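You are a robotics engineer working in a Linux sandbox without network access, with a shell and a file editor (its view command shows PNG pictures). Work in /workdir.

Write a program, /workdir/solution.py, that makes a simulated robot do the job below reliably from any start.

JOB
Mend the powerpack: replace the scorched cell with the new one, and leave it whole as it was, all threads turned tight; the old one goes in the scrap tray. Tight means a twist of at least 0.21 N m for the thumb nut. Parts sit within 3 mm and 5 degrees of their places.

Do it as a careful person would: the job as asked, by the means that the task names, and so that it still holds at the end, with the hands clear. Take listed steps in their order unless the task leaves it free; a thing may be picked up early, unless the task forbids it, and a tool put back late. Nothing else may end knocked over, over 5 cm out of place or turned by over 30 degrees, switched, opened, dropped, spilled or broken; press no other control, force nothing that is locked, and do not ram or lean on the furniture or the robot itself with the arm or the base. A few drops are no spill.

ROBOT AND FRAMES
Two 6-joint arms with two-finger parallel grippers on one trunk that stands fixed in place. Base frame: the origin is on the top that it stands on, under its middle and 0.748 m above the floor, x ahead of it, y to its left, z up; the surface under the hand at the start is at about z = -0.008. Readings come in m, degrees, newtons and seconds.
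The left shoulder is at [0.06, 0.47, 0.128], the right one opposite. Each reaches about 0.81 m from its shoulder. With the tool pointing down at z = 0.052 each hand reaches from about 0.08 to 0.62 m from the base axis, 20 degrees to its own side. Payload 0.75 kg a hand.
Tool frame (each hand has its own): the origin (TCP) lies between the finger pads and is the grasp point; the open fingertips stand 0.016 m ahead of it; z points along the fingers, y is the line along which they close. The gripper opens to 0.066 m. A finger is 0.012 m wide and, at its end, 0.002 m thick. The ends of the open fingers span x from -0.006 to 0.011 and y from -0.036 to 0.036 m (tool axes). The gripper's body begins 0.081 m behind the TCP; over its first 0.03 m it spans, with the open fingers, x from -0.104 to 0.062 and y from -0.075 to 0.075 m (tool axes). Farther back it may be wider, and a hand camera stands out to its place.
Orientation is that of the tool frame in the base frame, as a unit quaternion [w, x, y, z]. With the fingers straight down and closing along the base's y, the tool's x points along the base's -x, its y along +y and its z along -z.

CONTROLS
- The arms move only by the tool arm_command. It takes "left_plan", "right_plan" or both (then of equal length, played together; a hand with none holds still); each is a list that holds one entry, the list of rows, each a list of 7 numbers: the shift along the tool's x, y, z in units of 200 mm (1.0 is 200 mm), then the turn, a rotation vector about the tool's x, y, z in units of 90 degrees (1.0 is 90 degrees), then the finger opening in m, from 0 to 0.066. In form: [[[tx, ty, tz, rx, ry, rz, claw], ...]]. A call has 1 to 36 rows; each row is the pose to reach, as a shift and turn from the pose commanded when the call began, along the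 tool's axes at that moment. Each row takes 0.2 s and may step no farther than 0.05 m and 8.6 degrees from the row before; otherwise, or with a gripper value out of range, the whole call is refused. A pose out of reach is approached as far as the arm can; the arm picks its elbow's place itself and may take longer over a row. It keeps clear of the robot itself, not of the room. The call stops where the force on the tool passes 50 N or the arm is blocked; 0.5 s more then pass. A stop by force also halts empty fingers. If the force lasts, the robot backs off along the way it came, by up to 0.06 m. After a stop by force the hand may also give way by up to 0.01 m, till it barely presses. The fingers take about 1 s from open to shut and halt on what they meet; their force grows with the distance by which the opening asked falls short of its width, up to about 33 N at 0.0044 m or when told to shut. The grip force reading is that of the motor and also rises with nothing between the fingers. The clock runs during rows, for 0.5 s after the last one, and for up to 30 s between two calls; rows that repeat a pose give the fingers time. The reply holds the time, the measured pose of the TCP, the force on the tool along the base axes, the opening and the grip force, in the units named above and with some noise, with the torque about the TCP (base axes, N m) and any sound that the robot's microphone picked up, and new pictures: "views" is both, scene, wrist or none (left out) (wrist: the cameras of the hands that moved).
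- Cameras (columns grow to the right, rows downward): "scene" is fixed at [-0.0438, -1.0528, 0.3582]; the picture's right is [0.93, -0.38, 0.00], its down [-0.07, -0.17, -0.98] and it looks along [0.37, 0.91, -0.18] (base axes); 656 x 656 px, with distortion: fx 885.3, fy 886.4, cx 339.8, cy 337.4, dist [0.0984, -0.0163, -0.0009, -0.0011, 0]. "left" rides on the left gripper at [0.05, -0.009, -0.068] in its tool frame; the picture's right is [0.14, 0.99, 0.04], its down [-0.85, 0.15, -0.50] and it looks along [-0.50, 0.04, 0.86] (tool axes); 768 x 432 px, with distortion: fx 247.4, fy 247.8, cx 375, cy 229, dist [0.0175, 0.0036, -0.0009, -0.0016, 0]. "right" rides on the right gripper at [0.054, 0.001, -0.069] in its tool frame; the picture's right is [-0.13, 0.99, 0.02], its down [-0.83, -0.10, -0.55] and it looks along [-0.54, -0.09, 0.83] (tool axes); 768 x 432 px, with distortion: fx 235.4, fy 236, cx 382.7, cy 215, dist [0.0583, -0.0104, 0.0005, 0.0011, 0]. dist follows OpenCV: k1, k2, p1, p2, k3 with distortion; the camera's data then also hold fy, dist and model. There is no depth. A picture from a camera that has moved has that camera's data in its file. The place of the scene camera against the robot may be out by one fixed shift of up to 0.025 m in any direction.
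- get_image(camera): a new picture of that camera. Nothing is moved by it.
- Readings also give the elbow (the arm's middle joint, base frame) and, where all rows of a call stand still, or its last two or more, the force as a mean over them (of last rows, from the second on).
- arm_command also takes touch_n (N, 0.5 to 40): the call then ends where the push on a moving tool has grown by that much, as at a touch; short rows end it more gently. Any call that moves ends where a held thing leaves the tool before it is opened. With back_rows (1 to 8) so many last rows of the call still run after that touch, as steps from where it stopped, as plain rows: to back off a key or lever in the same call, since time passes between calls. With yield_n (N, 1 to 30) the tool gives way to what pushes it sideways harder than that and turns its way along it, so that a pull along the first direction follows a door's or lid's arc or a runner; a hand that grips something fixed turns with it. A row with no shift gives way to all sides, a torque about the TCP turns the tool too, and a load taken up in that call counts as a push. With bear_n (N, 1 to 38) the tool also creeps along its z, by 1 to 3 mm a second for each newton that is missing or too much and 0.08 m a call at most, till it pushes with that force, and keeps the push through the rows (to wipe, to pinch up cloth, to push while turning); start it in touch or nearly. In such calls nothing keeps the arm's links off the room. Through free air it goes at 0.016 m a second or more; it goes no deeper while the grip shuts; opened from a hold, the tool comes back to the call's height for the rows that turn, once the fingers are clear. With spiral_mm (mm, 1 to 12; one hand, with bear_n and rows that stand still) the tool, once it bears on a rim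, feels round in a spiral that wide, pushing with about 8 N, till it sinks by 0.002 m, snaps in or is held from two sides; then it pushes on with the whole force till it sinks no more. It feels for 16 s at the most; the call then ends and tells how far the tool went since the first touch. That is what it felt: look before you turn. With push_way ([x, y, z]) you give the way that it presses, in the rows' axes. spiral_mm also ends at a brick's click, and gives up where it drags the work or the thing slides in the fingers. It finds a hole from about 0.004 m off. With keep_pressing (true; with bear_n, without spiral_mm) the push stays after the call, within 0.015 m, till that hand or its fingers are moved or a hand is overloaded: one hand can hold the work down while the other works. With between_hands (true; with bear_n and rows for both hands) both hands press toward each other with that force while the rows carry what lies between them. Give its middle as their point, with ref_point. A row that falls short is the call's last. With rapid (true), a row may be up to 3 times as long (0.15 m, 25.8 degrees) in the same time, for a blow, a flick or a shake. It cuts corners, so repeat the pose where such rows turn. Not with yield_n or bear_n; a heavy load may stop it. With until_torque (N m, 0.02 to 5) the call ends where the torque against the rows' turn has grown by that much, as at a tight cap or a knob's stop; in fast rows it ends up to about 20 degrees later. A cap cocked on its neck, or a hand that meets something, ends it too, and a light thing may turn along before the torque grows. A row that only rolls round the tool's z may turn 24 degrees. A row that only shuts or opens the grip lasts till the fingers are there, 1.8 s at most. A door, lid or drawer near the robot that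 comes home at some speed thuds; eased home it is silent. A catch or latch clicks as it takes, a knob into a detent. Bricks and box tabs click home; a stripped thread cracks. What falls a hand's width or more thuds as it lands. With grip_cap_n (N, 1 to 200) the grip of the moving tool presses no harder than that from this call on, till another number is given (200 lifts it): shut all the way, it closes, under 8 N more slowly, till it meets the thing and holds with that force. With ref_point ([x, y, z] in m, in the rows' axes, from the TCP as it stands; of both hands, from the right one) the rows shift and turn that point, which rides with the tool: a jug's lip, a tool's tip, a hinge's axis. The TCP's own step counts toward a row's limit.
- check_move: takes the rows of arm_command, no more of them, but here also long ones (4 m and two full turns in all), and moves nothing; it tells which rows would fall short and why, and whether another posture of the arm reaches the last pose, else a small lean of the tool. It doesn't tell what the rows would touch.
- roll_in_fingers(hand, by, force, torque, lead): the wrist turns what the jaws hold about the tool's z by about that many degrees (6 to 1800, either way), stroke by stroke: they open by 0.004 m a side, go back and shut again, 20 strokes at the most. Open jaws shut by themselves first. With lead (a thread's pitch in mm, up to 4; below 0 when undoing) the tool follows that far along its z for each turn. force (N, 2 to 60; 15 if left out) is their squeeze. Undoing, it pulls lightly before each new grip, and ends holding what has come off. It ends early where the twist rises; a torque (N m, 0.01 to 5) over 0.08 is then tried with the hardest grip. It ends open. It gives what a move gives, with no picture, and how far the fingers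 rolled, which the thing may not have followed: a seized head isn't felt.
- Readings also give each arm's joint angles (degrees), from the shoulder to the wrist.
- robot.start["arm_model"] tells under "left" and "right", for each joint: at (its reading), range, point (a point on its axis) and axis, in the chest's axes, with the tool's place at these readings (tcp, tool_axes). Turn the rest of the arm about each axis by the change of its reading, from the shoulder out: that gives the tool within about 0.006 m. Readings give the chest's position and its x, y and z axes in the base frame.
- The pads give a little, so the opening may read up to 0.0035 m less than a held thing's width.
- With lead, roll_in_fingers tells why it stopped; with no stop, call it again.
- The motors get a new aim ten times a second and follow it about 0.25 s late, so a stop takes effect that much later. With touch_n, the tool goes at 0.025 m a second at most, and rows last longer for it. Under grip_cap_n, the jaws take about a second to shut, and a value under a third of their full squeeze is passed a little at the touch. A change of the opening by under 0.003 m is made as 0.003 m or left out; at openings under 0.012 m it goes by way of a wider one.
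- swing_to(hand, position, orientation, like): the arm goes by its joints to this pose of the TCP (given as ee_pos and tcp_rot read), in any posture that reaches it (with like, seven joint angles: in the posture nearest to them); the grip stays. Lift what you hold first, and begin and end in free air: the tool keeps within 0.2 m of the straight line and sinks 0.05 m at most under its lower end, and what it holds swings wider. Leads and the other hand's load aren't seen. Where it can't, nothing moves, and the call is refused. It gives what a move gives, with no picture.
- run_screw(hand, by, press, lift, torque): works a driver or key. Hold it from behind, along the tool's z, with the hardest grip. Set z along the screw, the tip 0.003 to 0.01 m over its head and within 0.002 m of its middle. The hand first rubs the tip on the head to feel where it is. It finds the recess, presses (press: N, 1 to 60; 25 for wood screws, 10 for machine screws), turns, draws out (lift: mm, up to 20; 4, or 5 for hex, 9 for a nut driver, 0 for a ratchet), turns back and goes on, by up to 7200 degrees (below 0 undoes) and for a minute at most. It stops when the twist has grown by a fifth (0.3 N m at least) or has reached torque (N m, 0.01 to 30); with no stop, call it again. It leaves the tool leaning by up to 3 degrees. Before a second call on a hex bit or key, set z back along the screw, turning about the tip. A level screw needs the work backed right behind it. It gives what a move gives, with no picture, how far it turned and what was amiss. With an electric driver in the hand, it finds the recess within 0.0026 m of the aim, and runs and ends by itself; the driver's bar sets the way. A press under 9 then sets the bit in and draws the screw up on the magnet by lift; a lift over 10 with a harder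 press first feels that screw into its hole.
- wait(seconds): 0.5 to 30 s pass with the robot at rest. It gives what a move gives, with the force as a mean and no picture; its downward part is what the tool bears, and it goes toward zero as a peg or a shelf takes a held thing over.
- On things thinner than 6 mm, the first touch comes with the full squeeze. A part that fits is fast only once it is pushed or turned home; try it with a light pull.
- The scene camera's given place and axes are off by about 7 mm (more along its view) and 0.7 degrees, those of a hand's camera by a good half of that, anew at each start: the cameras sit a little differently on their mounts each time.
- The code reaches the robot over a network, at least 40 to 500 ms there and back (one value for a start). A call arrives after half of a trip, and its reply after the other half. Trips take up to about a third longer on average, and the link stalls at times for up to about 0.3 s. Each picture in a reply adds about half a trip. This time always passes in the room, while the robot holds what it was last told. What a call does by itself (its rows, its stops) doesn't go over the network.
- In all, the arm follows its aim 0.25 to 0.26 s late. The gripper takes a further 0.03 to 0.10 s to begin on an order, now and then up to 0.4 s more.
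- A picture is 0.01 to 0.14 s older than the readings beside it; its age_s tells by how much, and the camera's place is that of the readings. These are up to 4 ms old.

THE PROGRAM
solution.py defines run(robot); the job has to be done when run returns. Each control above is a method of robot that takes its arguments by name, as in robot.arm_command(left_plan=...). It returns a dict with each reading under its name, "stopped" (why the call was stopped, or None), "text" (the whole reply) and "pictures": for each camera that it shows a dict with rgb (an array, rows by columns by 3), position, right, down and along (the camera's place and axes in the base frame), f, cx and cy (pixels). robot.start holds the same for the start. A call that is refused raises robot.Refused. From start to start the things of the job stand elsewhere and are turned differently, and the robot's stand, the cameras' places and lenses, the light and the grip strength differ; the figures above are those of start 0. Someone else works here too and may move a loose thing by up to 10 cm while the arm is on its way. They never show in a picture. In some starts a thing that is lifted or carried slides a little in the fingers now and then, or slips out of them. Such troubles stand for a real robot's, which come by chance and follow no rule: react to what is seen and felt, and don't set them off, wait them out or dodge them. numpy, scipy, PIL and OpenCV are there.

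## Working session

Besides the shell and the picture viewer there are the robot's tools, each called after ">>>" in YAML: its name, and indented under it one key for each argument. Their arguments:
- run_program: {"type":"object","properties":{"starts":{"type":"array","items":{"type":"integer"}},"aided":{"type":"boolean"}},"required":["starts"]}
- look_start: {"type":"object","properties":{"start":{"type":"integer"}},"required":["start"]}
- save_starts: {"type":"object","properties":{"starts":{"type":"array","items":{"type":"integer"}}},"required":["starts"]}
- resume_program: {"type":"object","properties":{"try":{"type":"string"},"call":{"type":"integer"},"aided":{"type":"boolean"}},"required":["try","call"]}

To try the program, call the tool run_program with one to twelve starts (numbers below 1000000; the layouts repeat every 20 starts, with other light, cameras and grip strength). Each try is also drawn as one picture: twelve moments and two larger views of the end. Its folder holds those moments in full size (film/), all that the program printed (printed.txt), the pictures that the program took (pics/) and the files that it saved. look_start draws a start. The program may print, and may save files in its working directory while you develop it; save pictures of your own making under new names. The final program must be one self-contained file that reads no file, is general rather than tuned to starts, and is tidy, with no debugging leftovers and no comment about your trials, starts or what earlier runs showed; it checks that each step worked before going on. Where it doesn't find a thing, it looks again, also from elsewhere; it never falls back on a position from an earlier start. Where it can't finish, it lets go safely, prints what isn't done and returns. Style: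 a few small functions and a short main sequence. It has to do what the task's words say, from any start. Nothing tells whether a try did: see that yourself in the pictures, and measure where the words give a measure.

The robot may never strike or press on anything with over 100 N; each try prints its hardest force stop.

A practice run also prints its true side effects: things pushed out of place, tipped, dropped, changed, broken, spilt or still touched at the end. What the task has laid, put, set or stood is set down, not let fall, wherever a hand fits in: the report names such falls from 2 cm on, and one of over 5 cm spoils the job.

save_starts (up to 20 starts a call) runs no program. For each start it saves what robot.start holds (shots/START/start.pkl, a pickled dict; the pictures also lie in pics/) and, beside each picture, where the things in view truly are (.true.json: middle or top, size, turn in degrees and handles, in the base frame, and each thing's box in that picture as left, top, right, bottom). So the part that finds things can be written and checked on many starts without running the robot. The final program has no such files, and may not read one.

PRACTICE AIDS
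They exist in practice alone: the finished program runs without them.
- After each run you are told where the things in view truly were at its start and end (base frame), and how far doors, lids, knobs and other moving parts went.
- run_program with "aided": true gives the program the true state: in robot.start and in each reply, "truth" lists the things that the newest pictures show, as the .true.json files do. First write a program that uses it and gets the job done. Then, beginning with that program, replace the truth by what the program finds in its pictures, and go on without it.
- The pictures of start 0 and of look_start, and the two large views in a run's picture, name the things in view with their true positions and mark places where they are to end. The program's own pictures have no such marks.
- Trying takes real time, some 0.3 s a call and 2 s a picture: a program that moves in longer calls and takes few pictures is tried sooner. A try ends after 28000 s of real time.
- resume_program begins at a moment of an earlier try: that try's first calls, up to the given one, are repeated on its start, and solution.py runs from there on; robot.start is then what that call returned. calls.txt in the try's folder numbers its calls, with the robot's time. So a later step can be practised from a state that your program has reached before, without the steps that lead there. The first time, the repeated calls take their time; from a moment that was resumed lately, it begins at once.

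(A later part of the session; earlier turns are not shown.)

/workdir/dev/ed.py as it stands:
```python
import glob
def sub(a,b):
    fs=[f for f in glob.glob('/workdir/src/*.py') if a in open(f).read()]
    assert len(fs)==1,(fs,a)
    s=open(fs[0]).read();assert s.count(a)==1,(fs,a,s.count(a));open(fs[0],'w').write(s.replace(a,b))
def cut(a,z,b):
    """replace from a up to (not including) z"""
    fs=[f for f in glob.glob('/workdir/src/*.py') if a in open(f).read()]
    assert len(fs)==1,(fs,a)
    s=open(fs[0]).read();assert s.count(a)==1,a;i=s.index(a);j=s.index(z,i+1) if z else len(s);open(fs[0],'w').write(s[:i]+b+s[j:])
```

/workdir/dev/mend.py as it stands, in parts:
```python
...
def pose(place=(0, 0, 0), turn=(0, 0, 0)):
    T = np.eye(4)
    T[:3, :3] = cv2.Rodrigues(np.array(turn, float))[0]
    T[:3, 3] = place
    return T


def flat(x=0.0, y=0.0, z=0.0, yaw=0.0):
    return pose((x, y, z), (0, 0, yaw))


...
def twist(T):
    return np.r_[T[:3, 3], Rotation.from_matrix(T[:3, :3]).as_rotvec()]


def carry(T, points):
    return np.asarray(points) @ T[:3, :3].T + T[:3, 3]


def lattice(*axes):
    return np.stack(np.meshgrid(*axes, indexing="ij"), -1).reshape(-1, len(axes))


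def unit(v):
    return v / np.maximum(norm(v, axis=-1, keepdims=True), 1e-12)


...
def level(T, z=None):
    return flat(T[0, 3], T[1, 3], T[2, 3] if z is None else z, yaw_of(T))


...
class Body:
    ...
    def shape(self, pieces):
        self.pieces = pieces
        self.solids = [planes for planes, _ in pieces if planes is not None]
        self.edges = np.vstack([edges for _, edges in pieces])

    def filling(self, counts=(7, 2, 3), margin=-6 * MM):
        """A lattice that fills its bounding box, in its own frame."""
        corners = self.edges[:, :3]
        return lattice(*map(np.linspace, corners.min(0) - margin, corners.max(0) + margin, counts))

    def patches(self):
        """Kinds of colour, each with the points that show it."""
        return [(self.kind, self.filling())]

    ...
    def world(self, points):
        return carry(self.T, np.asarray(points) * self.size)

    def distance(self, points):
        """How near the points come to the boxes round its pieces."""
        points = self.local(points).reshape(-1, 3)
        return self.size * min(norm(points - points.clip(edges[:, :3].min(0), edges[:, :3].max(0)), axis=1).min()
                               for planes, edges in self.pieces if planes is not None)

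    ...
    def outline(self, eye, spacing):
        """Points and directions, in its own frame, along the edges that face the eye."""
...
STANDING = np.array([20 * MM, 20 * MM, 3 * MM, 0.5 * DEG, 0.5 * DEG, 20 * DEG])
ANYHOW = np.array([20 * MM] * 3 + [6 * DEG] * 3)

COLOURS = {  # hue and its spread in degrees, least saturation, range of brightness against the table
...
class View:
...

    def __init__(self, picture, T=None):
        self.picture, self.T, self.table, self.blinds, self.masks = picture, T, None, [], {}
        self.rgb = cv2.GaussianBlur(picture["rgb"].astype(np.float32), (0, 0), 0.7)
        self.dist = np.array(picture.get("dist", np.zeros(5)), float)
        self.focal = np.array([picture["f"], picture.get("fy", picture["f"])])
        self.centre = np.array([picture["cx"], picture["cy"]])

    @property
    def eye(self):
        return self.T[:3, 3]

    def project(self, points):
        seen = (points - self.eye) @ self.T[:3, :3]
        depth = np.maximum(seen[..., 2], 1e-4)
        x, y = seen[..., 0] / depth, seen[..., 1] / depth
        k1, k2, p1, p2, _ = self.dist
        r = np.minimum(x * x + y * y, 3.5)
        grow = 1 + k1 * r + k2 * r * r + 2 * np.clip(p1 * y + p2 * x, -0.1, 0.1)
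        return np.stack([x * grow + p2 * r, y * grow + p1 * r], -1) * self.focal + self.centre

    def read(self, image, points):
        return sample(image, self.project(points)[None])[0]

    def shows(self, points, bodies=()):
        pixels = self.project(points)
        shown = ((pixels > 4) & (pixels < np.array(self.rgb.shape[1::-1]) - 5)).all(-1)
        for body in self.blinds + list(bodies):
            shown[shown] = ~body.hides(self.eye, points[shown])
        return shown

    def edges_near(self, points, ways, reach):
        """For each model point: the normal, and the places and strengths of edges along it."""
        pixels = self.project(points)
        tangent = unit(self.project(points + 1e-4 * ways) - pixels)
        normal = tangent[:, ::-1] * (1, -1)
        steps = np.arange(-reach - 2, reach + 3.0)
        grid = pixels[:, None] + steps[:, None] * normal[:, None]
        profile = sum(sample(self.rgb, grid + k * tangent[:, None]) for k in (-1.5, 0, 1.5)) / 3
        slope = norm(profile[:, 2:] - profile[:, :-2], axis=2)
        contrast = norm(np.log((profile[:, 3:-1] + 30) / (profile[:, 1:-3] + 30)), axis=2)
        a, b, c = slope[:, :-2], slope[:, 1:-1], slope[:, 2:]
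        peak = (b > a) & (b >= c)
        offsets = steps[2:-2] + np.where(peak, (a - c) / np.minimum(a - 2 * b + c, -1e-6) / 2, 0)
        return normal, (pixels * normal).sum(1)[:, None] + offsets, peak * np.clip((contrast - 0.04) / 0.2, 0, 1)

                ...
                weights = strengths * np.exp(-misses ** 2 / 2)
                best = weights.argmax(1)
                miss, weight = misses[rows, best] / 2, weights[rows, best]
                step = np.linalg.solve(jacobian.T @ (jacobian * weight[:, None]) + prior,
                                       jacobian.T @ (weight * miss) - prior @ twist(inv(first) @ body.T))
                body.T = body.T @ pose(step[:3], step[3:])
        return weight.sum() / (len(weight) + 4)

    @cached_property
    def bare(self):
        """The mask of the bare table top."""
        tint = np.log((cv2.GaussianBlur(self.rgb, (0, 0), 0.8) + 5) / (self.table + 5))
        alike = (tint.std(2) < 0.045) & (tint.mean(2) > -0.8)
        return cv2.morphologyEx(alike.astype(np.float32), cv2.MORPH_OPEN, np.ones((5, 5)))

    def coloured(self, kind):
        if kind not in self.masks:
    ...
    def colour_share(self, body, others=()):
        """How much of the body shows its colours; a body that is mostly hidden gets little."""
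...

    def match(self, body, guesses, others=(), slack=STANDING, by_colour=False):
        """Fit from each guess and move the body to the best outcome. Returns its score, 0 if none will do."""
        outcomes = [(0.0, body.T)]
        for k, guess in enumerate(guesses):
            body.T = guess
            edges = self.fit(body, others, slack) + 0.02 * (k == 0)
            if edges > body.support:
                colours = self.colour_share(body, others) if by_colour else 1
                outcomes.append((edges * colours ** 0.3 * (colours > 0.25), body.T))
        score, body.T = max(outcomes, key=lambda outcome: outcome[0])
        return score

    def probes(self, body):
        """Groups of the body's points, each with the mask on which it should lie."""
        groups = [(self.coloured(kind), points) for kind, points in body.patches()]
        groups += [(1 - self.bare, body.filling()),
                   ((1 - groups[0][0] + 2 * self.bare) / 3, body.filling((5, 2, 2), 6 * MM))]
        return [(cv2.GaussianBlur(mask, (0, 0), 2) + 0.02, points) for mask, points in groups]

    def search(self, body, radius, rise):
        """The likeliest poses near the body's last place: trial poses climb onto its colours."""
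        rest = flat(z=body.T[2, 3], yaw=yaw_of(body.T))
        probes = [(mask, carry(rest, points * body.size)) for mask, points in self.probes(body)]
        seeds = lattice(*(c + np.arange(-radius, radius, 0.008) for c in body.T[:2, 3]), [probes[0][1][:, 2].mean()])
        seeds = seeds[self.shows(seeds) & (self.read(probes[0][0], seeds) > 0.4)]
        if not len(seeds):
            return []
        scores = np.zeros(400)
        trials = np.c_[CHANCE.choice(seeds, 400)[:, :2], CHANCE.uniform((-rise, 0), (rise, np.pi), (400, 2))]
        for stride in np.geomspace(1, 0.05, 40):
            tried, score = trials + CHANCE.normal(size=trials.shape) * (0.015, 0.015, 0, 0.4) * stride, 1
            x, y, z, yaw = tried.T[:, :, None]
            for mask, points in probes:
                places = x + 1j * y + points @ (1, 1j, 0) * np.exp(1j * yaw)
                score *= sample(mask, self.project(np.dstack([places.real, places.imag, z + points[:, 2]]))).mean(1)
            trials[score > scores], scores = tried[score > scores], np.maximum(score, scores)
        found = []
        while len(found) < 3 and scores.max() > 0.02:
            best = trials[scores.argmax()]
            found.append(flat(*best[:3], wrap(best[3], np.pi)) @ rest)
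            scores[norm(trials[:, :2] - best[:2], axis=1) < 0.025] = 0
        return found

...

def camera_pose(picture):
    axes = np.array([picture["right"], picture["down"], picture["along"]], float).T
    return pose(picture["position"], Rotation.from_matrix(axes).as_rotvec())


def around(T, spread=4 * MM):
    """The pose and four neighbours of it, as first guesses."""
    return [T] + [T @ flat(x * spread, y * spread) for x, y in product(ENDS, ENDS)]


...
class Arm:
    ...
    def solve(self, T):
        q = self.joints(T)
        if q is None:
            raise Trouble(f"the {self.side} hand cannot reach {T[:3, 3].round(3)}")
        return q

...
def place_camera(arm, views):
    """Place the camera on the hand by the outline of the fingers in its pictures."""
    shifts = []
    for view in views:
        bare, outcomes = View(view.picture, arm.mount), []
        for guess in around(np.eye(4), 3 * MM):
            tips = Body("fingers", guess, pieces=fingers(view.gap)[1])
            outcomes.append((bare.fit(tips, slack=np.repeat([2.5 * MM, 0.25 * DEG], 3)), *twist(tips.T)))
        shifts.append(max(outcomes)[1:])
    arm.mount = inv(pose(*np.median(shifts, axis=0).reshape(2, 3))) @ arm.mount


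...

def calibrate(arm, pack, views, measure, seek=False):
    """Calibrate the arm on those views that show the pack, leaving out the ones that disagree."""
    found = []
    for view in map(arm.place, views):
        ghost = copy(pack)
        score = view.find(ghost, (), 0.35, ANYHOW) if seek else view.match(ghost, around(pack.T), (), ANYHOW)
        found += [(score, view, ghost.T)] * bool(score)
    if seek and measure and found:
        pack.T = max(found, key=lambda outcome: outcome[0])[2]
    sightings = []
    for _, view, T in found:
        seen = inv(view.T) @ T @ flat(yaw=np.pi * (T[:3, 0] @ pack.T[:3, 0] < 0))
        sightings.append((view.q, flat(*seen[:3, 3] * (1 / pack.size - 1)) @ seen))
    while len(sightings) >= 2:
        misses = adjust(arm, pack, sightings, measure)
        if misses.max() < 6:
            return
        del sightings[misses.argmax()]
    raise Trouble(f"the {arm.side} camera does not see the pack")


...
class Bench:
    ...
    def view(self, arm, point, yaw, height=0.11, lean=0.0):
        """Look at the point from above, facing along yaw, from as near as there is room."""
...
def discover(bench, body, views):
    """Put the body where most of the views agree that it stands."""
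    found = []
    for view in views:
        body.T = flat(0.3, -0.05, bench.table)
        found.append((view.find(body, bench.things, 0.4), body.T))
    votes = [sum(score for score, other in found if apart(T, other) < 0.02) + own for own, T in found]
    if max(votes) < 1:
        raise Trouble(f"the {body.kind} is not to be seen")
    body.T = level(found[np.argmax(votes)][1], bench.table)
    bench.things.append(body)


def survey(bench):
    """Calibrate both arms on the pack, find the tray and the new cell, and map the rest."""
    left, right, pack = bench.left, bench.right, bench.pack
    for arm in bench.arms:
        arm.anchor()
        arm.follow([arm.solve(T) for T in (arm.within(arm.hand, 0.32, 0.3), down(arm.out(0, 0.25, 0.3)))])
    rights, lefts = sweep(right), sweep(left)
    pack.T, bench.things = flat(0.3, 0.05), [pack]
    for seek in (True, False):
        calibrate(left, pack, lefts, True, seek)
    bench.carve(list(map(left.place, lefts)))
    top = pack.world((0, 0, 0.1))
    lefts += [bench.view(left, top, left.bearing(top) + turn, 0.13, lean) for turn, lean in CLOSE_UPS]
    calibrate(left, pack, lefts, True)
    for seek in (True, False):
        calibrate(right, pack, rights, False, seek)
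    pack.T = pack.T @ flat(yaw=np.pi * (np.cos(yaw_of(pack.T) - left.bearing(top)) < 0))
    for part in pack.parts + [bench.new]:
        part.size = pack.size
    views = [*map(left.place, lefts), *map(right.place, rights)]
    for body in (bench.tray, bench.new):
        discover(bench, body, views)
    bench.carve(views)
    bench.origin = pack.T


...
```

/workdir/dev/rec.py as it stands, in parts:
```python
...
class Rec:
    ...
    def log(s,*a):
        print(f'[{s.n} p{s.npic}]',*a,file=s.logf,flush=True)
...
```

```bash
cd /workdir; cp -r src snap/src_before_rescue; cd dev; python - <<'E'
from ed import *
# ---------- vision
sub('''ANYHOW = np.array([20 * MM] * 3 + [6 * DEG] * 3)
''','''UNCALIBRATED = np.repeat([20 * MM, 6 * DEG], 3)
TUMBLED = np.repeat([20 * MM, 20 * DEG], 3)
''')
cut('    def edges_near(self','    @cached_property','''    def edges_near(self, body, others, reach):
        """The body's edge points in sight, their normals, and the places and strengths of edges along these."""
        points, ways = body.outline(self.eye, 3 / self.focal[0])
        shown = self.shows(body.world(points), [body, *others])
        points, ways = points[shown], ways[shown]
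        pixels = self.project(body.world(points))
        tangent = unit(self.project(body.world(points + 1e-4 * ways)) - pixels)
        normal = tangent[:, ::-1] * (1, -1)
        steps = np.arange(-reach - 2, reach + 3.0)
        grid = pixels[:, None] + steps[:, None] * normal[:, None]
        profile = sum(sample(self.rgb, grid + k * tangent[:, None]) for k in (-1.5, 0, 1.5)) / 3
        slope = norm(profile[:, 2:] - profile[:, :-2], axis=2)
        contrast = norm(np.log((profile[:, 3:-1] + 30) / (profile[:, 1:-3] + 30)), axis=2)
        a, b, c = slope[:, :-2], slope[:, 1:-1], slope[:, 2:]
        peak = (b > a) & (b >= c)
        offsets = steps[2:-2] + np.where(peak, (a - c) / np.minimum(a - 2 * b + c, -1e-6) / 2, 0)
        return points, normal, (pixels * normal).sum(1)[:, None] + offsets, peak * np.clip(5 * contrast - 0.2, 0, 1)

    def pulls(self, body, spread, points, normal, places, strengths):
        """A row for each edge point: how it moves with the body's pose, its miss and its weight."""
        nudged = body.world(points) + 1e-5 * np.r_[np.zeros((1, 3)), body.T[:3, :3].T][:, None]
        across = (self.project(nudged) * normal).sum(-1)
        slopes, misses = (across[1:] - across[0]).T / 1e-5, places - across[0][:, None]
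        weights = strengths * np.exp(-(misses / spread) ** 2 / 2)
        best = np.arange(len(points)), weights.argmax(1)
        return np.c_[np.c_[slopes, np.cross(points * body.size, slopes), misses[best]] / (2 * spread), weights[best]]

''')
cut('    def match(self, body','    def probes(self','')
cut('''
    def search(self''','def camera_pose(','''

def fit(views, body, others, slack):
    """Draw the body's edges onto the pictures'; returns the share of them that found support."""
    first, prior = body.T, np.diag(slack ** -2.0)
    for reach in (9, 5, 3, 2):
        edges = [view.edges_near(body, others, reach) for view in views]
        for spread in reach * np.array([0.6, 0.5, 0.4, 0.35]):
            pulls = np.vstack([view.pulls(body, spread, *near) for view, near in zip(views, edges)])
            sums = pulls[:, :6].T @ (pulls[:, :7] * pulls[:, 7:])
            step = np.linalg.solve(sums[:, :6] + prior, sums[:, 6] - prior @ twist(inv(first) @ body.T))
            body.T = body.T @ pose(step[:3], step[3:])
    return pulls[:, 7].sum() / (len(pulls) + 4 * len(views)) * (len(pulls) >= 10)


def match(views, body, guesses, others, slack, by_colour=False):
    """Fit from each guess and move the body to the best outcome. Returns its score, 0 if none will do."""
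    outcomes = [(0.0, body.T)]
    for k, guess in enumerate(guesses):
        body.T = guess
        edges = fit(views, body, others, slack) + 0.02 * (k == 0)
        if edges > body.support:
            colours = max(view.colour_share(body, others) for view in views) if by_colour else 1
            outcomes.append((edges * colours ** 0.3 * (colours > 0.25), body.T))
    score, body.T = max(outcomes, key=lambda outcome: outcome[0])
    return score


def search(views, body, others, radius, slack):
    """The likeliest poses near the body's last place: trial poses climb onto its colours."""
    centre, tumbled = body.filling().mean(0), slack is TUMBLED
    probes = {view: view.probes(body) for view in views}

    def score(trials):
        turns = Rotation.from_euler("xyz", trials[:, 3:]).inv().as_matrix() * body.size
        return sum(np.prod([sample(mask, view.project((points - centre) @ turns + trials[:, None, :3])).mean(1)
                            for mask, points in probes[view]], axis=0) for view in views)

    span = np.arange(-radius, radius, 0.01)
    heights = np.arange(0, 0.13, 0.018) if tumbled else np.linspace(-0.7, 0.7, 3) * slack[2]
    seeds = lattice(span, span, heights) + body.middle
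    seeds = seeds[sum(view.shows(seeds) * view.read(probes[view][0][0], seeds) for view in views) > 0.4 * len(views)]
    trials = np.c_[CHANCE.choice(np.r_[seeds, [body.middle]], 1600), CHANCE.uniform(0, 7, (1600, 3)) * (tumbled, 0, 1)]
    trials = trials[np.argsort(-score(trials))[:400]]
    scores, strides = score(trials), (0.015, 0.015, 0.01 * tumbled, 0.5 * tumbled, 0.15 * tumbled, 0.4)
    for share in np.geomspace(1, 0.05, 40):
        tried = trials + CHANCE.normal(size=trials.shape) * strides * share
        new = score(tried)
        trials[new > scores], scores = tried[new > scores], np.maximum(new, scores)
    found = []
    while len(found) < 3 and scores.max() > 0.02:
        best = trials[scores.argmax()]
        scores[norm(trials[:, :3] - best[:3], axis=1) < 0.025] = 0
        if all(other.distance(best[:3]) > MM for other in others):
            found.append(pose(best[:3], Rotation.from_euler("xyz", best[3:]).as_rotvec()) @ pose(-centre * body.size))
    return found


def find(views, body, others=(), radius=0.15, slack=STANDING, hints=()):
    """Seek the body at its last place and round it; returns the score."""
    last, places = body.T, search(views, body, others, radius, slack)
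    if slack is TUMBLED:
        guesses = [guess for T in places for guess in body.tumbles(T)]
    else:
        guesses = [guess for T in places for guess in around(T)]
    score = match(views, body, [*around(last), *hints, *guesses], others, slack, True)
    body.T = body.T @ flat(yaw=np.pi * (body.T[:3, 0] @ last[:3, 0] < 0))
    return score


def sample(image, pixels):
    if not pixels.size:
        return np.zeros(pixels.shape[:2] + image.shape[2:])
    pixels = np.clip(pixels, -9, 9999).astype(np.float32)
    return cv2.remap(image, pixels[..., 0], pixels[..., 1], cv2.INTER_LINEAR, borderMode=cv2.BORDER_REPLICATE)


''')
sub('''    def patches(self):
        """Kinds of colour''','''    @property
    def middle(self):
        return self.world(self.filling().mean(0))

    def foot(self, T):
        """The height of its lowest point at that pose."""
        return carry(T, self.edges[:, :3] * self.size)[:, 2].min()

    def tumbles(self, T):
        """The pose rolled over in steps; the nut, whose bulk shows no heading, also faces all ways."""
        centre = pose(self.filling().mean(0) * self.size)
        if self.kind == "nut":
            turns = [(roll, yaw) for roll in (0, 180) for yaw in (0, 22)] + [(90, yaw) for yaw in range(0, 360, 30)]
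            T = level(T @ centre) @ inv(centre)
        else:
            turns = [(roll, 0) for roll in range(0, 360, 30)]
        return [T @ centre @ flat(yaw=yaw) @ pose(turn=(roll, 0, 0)) @ inv(centre) for roll, yaw in np.radians(turns)]

    def patches(self):
        """Kinds of colour''')
sub('bare.fit(tips, slack=np.repeat([2.5 * MM, 0.25 * DEG], 3))','fit([bare], tips, (), np.repeat([2.5 * MM, 0.25 * DEG], 3))')
sub('''        score = view.find(ghost, (), 0.35, ANYHOW) if seek else view.match(ghost, around(pack.T), (), ANYHOW)
''','''        if afresh:
            score = find([view], ghost, (), 0.35, UNCALIBRATED)
        else:
            score = match([view], ghost, around(pack.T), (), UNCALIBRATED)
''')
sub('def calibrate(arm, pack, views, measure, seek=False)','def calibrate(arm, pack, views, measure, afresh=False)')
sub('if seek and measure','if afresh and measure')
sub('''    for seek in (True, False):
        calibrate(left, pack, lefts, True, seek)''','''    for afresh in (True, False):
        calibrate(left, pack, lefts, True, afresh)''')
sub('''    for seek in (True, False):
        calibrate(right, pack, rights, False, seek)''','''    for afresh in (True, False):
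        calibrate(right, pack, rights, False, afresh)''')
sub('view.find(body, bench.things, 0.4)','find([view], body, bench.things, 0.4)')
E
cat sv.py rec.py; ls ../runs/031_start0 ../runs/025_start30 ../runs/024_start20; cat t13.py | head -40
```

```text
import glob,pickle,cv2,numpy as np
np.set_printoptions(precision=3,suppress=True,linewidth=190)
def survey(i):
    st,out=pickle.load(open(sorted(glob.glob(f'/workdir/runs/02[45]_start{20+i}/survey.pkl'))[-1],'rb'))
    T={}
    for t in st['truth']+[t for o in out for t in o[4]]:T[t['name']]=t
    return st,out,T
def montage(ims,cols,w=384,path='/tmp/a.png'):
    ims=[np.dstack([i]*3) if i.ndim==2 else i for i in ims]
    ims=[cv2.resize(np.clip(i,0,255).astype('uint8'),(w,w*ims[0].shape[0]//ims[0].shape[1]),interpolation=cv2.INTER_AREA) for i in ims]
    while len(ims)%cols:ims.append(ims[0]*0)
    cv2.imwrite(path,np.vstack([np.hstack(ims[k:k+cols]) for k in range(0,len(ims),cols)])[:,:,::-1])
def draw(im,v,b,col=(0,255,0),others=()):
    p,_=b.outline(v.eye,3/v.focal[0]);p=b.world(p);p=p[v.shows(p,[b,*others])]
    for x,y in v.project(p):im[int(round(y)),int(round(x))]=col;im[int(round(y))+1,int(round(x))]=col
"""dev only: records calls and replies"""
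import pickle, numpy as np, time
np.set_printoptions(precision=2,suppress=True,linewidth=200)
class Rec:
    def __init__(s,robot):
        s.r=robot;s.start=robot.start;s.Refused=robot.Refused;s.n=0;s.npic=0;s.f=open('calls.pkl','wb');s.truth={};s.logf=open('log.txt','w');s.last=robot.start;s.t=0;s.truth_now=[]
    def log(s,*a):
        print(f'[{s.n} p{s.npic}]',*a,file=s.logf,flush=True)
    def __getattr__(s,name):
        def call(**k):
            s.n+=1
            try: r=getattr(s.r,name)(**k)
            except s.Refused as e:
                s.log('REFUSED',name,e);raise
            if r.get('pictures'):s.npic+=1;s.truth_now=r.get('truth') or []
            s.last=r;s.t=r.get('time_s',s.t)
            pickle.dump((s.n,s.npic,name,k,{a:b for a,b in r.items() if a!='pictures'}),s.f);s.f.flush()
            extra=[l for l in r['text'].split('\n') if not l.startswith(('left_','right_','chest','time_s','left joints','right joints','taken','head'))]
            extra=[l for l in extra if not l.startswith("stops so far")]
            if r.get("stopped") or (extra and name!='check_move'):s.log(name,'STOP' if r.get('stopped') else '',' | '.join(extra) or r.get('stopped'))
            return r
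        return call
../runs/024_start20:
calls.pkl
calls.txt
film
film.png
log.txt
pics
printed.txt
solution.py
survey.pkl

../runs/025_start30:
calls.pkl
calls.txt
film
film.png
log.txt
pics
printed.txt
solution.py
survey.pkl

../runs/031_start0:
calls.txt
film
film.png
g.txt
pics
printed.txt
solution.py
from rm import *
for n,v,m in matches('037',['pack','nut']):
    b,T0,g,others,a,k,s=m
    fresh(b);[fresh(o) for o in others]
    if b.kind=='nut':g=[x for T in g for x in around(T,2.5*MM)]
    s=v.match(b,g,others,*a,**k)
    tr={t['name']:t for t in v.truth}
    if 'powerpack base' not in tr:continue
    c=np.mean([tr[k]['centre'][:2] for k in('powerpack base','pack hood','carrying handle') if k in tr],0);y=np.radians(tr['powerpack base']['yaw'])
    studs=[c+e*.088*b.size*np.array([np.cos(y),np.sin(y)]) for e in(1,-1)]
    pts=[b.world((x,0,.125))[:2] for x in(.088,-.088)] if b.kind=='pack' else [b.world((0,0,.01))[:2]]
    out=['          ']*2
    for p in pts:
        i=np.argmin([norm(p-x) for x in studs]);out[i]='%4.1f %4.1f '%tuple((p-studs[i])*1e3)
    if norm(p-studs[i])<.03:print(n,f'{b.kind:4} {s:.2f}',*out,'roll %.0f'%(v.q[5]/DEG),'tilt',b.T[:2,2]/DEG)
```

```bash
cd /workdir; wc -l src/*.py; cat src/10_geometry.py src/20_shapes.py
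```

```text
   96 src/10_geometry.py
  193 src/20_shapes.py
  193 src/30_vision.py
  231 src/40_arm.py
   69 src/45_calib.py
  163 src/50_bench.py
   96 src/55_survey.py
  263 src/60_skills.py
  118 src/70_job.py
 1422 total
"""Mend the powerpack: strip it down, swap the scorched cell and build it up again.

Things are found by fitting edge models to the hand cameras' pictures. Each arm
is first calibrated on the pack, as its readings are some degrees off.
Poses are 4x4 matrices in metres; shapes are given in millimetres.
"""
from copy import copy
from functools import cached_property
from itertools import product

import cv2
import numpy as np
from numpy.linalg import inv, norm
from scipy.ndimage import distance_transform_edt, map_coordinates
from scipy.optimize import least_squares
from scipy.spatial import ConvexHull
from scipy.spatial.transform import Rotation

MM = 0.001
DEG = np.pi / 180
OPEN = 0.066
CHANCE = np.random.default_rng(0)


class Trouble(Exception):
    """A step did not work out."""


class Stopped(Trouble):
    """A motion was cut short."""


# ---------------------------------------------------------------- geometry

def pose(place=(0, 0, 0), turn=(0, 0, 0)):
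    T = np.eye(4)
    T[:3, :3] = cv2.Rodrigues(np.array(turn, float))[0]
    T[:3, 3] = place
    return T


def flat(x=0.0, y=0.0, z=0.0, yaw=0.0):
    return pose((x, y, z), (0, 0, yaw))


def down(place, yaw=0.0, lean=0.0):
    """A hand that points down, its camera facing along yaw, leaning that way."""
    return flat(*place, yaw) @ pose(turn=(0, np.pi - lean, 0))


def twist(T):
    return np.r_[T[:3, 3], Rotation.from_matrix(T[:3, :3]).as_rotvec()]


def carry(T, points):
    return np.asarray(points) @ T[:3, :3].T + T[:3, 3]


def lattice(*axes):
    return np.stack(np.meshgrid(*axes, indexing="ij"), -1).reshape(-1, len(axes))


def unit(v):
    return v / np.maximum(norm(v, axis=-1, keepdims=True), 1e-12)


def wrap(angle, period=2 * np.pi):
    return (angle + period / 2) % period - period / 2


def yaw_of(T):
    return np.arctan2(T[1, 0], T[0, 0])


def tilt_of(T):
    return np.arccos(np.clip(T[2, 2], -1, 1))


def level(T, z=None):
    return flat(T[0, 3], T[1, 3], T[2, 3] if z is None else z, yaw_of(T))


def apart(A, B):
    return norm(A[:2, 3] - B[:2, 3])


def gap_between(A, B):
    """The shift and turn from A to B in base axes."""
    return np.r_[B[:3, 3] - A[:3, 3], Rotation.from_matrix(B[:3, :3] @ A[:3, :3].T).as_rotvec()]


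def between(A, B, share):
    step = twist(inv(A) @ B) * share
    return A @ pose(step[:3], step[3:])


# ---------------------------------------------------------------- shapes

def ring(radius, x=0.0, y=0.0, corners=24):
    a = (np.arange(corners) + 0.5) * 2 * np.pi / corners
    return np.c_[x + radius * np.cos(a), y + radius * np.sin(a)]


def rect(length, width, x=0.0, y=0.0):
    return np.array([(1, 1), (-1, 1), (-1, -1), (1, -1)]) * (length / 2, width / 2) + (x, y)


def prism(outline, foot, top, rounding=0.0, creases=False):
    """A convex solid: its planes, and its edges (ends, both faces' normals, crease flag, radius)."""
    n = len(outline)
    low, high = (np.c_[outline, np.full(n, z)] * MM for z in (foot, top))
    up = np.tile((0, 0, 1.0), (n, 1))
    side = unit(np.cross(np.roll(low, -1, 0) - low, up))
    planes = np.r_[np.c_[side, (side * low).sum(1)], [(0, 0, 1, top * MM), (0, 0, -1, -foot * MM)]]
    planes[:, 3] -= 0.3 * rounding * MM
    flag, radius = np.full(n, creases), np.full(n, rounding * MM)
    return planes, np.r_[np.c_[high, np.roll(high, -1, 0), up, side, flag, radius],
                         np.c_[low, np.roll(low, -1, 0), -up, side, flag, radius],
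                         np.c_[low, high, side, np.roll(side, 1, 0), flag & (n <= 8), radius * (n == 4)]]


def mark(outline, z, facing=1.0):
    """An outline on a face, such as the rim of a hole."""
    points = np.c_[outline, np.full(len(outline), z)] * MM
    normal = np.tile((0, 0, facing), (len(outline), 1))
    return None, np.c_[points, np.roll(points, -1, 0), normal, normal, np.tile((1, 0), (len(outline), 1))]


def hull(points):
    planes = np.unique(ConvexHull(np.array(points) * MM).equations.round(7), axis=0)
    return planes * (1, 1, 1, -1), np.zeros((0, 14))


def fingers(gap):
    """The fingers' bulk, with the outline of their tips as the hand's camera sees it."""
    bulk = ([(11, -1, 15.5), (-1, -1, 15.5), (11.5, 2.5, 15.5), (-1, 2.5, 15.5), (20, 20, -25),
             (20, 2.5, -25), (-32, 7, -75), (-32, 45, -75), (20, 45, -75), (20, 7, -75)],
            [(20, 6, -22), (20, 22, -22), (27, 42, -36), (27, 8, -36), (30, 48, -75), (30, 7, -75),
             (-8, 48, -75), (-8, 10, -22)])
    lines = (((8.9, 0, 14.3), (-1.1, 0, 14.3)), ((-1.1, 0, 14.3), (-14.6, 3.6, -25)),
             ((8.9, 1.1, 14.3), (13.5, 10.7, -8)))
    both = [lambda p, side=side: (np.array(p) + (0, gap / 2 / MM, 0)) * (1, side, 1) for side in (1, -1)]
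    edges = [np.r_[put(line).ravel() * MM, 1, 0, 0, 1, 0, 0, 1, 0] for put in both for line in lines]
    return [hull(put(points)) for put in both for points in bulk], [(None, np.array(edges))]


def holes(z):
    return [mark(ring(3.4, x), z) for x in STUDS]


def moved(pieces, x=0.0, z=0.0):
    shift = np.array([x, 0, z]) * MM
    return [(None if planes is None else np.c_[planes[:, :3], planes[:, 3] + planes[:, :3] @ shift],
             edges + np.r_[shift, shift, np.zeros(8)]) for planes, edges in pieces]


ENDS = (1, -1)
STUDS = (88.0, -88.0)
STUD_TOP = 129.5
SEATS = (np.arange(6) - 2.5) * 25
SHAPES = {
    "base": [prism(rect(220, 72), 0, 10, 0.7)] + [prism(ring(2.45, x), 10, 129.2) for x in STUDS]
            + [prism(ring(11.3, x), 10, 28) for x in SEATS],
    "bar": [prism(rect(196, 36), 0, 8, 0.6, True), mark(rect(140, 8.1), 8)] + holes(8),
    "pad": [prism(rect(196, 36), 0, 10, 0.6, True)] + holes(10),
    "board": [prism(rect(196, 40), 0, 3, 1.3)] + [prism(ring(7, x), 3, 13, 0, True) for x in STUDS] + holes(13)
             + [prism(rect(16, 30, 55 * e), 3, 12.2, 0.4, True) for e in ENDS]
             + [prism(rect(14, 22, 20 * e), 3, 10.1, 0.3) for e in ENDS],
    "hood": [prism(rect(212, 56), 0, 99, 0.7, True)] + holes(99),
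    "handle": [prism(rect(85, 24), 22.4, 34, 3.1)] + [prism(rect(11.6, 24, 48.4 * e), 0, 34, 3) for e in ENDS]
              + [prism(rect(50, 24, 79 * e), 0, 8, 1.2) for e in ENDS] + holes(8),
    "nut": [prism(ring(14.5, corners=8), 4, 17, 0, True), mark(ring(3.2), 17)],
    "cell": [prism(ring(9), 0.5, 63, 0.7), mark(ring(7.25), 64), mark(ring(3.8), 64.8)],
    "tray": [prism(rect(135, 96), 0, 29)],
    "mast": [prism(ring(48), -10, 50), prism(ring(30), 50, 120)]
            + [prism(rect(100, 70, 65 - 0.8 * z), z, z + 50) for z in range(120, 450, 50)],
    "arm's foot": [prism(rect(320, 215, -50), -10, 15), prism(ring(75), 15, 80), prism(ring(50), 80, 300)],
}
SHAPES["old cell"] = SHAPES["cell"]
ON_PACK = dict(SHAPES, nut=[prism(ring(13.9), 4, 17), mark(ring(3.2), 17)])


class Body:
    """A rigid thing: convex solids and edges, a pose, a size factor and its home (x, z) on the pack."""

    support = 0.35  # the share of its edges that a picture has to show
    free = 0.0  # how far a nut is sure to turn before it bears

    def __init__(self, kind, T=np.eye(4), size=1.0, pieces=None, home=None):
        self.kind, self.T, self.size, self.home = kind, T, size, home
        self.shape(pieces or SHAPES[kind])

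    def shape(self, pieces):
        self.pieces = pieces
        self.solids = [planes for planes, _ in pieces if planes is not None]
        self.edges = np.vstack([edges for _, edges in pieces])

    def filling(self, counts=(7, 2, 3), margin=-6 * MM):
        """A lattice that fills its bounding box, in its own frame."""
        corners = self.edges[:, :3]
        return lattice(*map(np.linspace, corners.min(0) - margin, corners.max(0) + margin, counts))

    @property
    def middle(self):
        return self.world(self.filling().mean(0))

    def foot(self, T):
        """The height of its lowest point at that pose."""
        return carry(T, self.edges[:, :3] * self.size)[:, 2].min()

    def tumbles(self, T):
        """The pose rolled over in steps; the nut, whose bulk shows no heading, also faces all ways."""
        centre = pose(self.filling().mean(0) * self.size)
        if self.kind == "nut":
            turns = [(roll, yaw) for roll in (0, 180) for yaw in (0, 22)] + [(90, yaw) for yaw in range(0, 360, 30)]
            T = level(T @ centre) @ inv(centre)
        else:
            turns = [(roll, 0) for roll in range(0, 360, 30)]
        return [T @ centre @ flat(yaw=yaw) @ pose(turn=(roll, 0, 0)) @ inv(centre) for roll, yaw in np.radians(turns)]

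    def patches(self):
        """Kinds of colour, each with the points that show it."""
        return [(self.kind, self.filling())]

    def local(self, points):
        return carry(inv(self.T), points) / self.size

    def world(self, points):
        return carry(self.T, np.asarray(points) * self.size)

    def distance(self, points):
        """How near the points come to the boxes round its pieces."""
        points = self.local(points).reshape(-1, 3)
        return self.size * min(norm(points - points.clip(edges[:, :3].min(0), edges[:, :3].max(0)), axis=1).min()
                               for planes, edges in self.pieces if planes is not None)

    def hides(self, eye, points):
        """Which of the points lie behind this body as seen from the eye."""
        eye = self.local(eye)
        rays = self.local(points) - eye
        hidden = np.zeros(len(points), bool)
        for planes in self.solids:
            slope = rays @ planes[:, :3].T + 1e-15
            meets = (planes[:, 3] - 0.3 * MM - planes[:, :3] @ eye) / slope
            hidden |= np.where(slope < 0, meets, 0).max(1) < np.where(slope > 0, meets, 1).min(1)
        return hidden

    def outline(self, eye, spacing):
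        """Points and directions, in its own frame, along the edges that face the eye."""
        eye, edges = self.local(eye), self.edges
        sight, one, two = eye - edges[:, :3], edges[:, 6:9], edges[:, 9:12]
        facing = sum((sight * normal).sum(1) > 0 for normal in (one, two))
        rim = unit(np.cross(sight, edges[:, 3:6] - edges[:, :3]))
        outward = unit(np.where(facing[:, None] == 1, rim * (rim * (one + two)).sum(1, keepdims=True), one + two))
        ends = edges[:, :6] + np.tile(edges[:, 13:] * (outward - one - two), 2)
        first, last = np.hsplit(ends[(facing == 1) | (facing * edges[:, 12] > 0)], 2)
        lengths = norm(unit(first - eye) - unit(last - eye), axis=1)
        starts = np.r_[0, np.cumsum(lengths)]
        along = np.arange(spacing / 2, starts[-1], spacing)
        k = np.searchsorted(starts, along) - 1
        spans = last[k] - first[k]
        return first[k] + spans * ((along - starts[k]) / lengths[k])[:, None], unit(spans)


class Pack(Body):
    """The base together with the parts that sit on it at present."""

    def __init__(self):
        super().__init__("pack", pieces=SHAPES["base"])
        self.cells = [Body("cell", home=(x, 10)) for x in SEATS]
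        self.layers = [Body(kind, home=(0, z))
                       for kind, z in (("bar", 75), ("pad", 83), ("board", 93), ("hood", 10), ("handle", 109))]
        self.nuts = [Body("nut", home=(x, 117)) for x in STUDS]
        self.stack(self.cells + self.layers + self.nuts)

    def stack(self, parts):
        self.parts, self.support = parts, 0.52 if self.layers[0] in parts else 0.42
        self.shape(SHAPES["base"] + [piece for part in parts for piece in moved(ON_PACK[part.kind], *part.home)])

    def patches(self):
        covers = [k for k, part in enumerate(self.parts) if part in self.layers[:4]]
        return [(part.kind, part.filling() + np.insert(part.home, 1, 0) * MM) for part in self.parts[covers[-1]:]] \
            if covers else [("base", Body("base", pieces=SHAPES["base"][:1]).filling())]

    def seat(self, part):
        x, z = np.array(part.home) * MM * self.size
        return self.T @ flat(x, 0, z)
```

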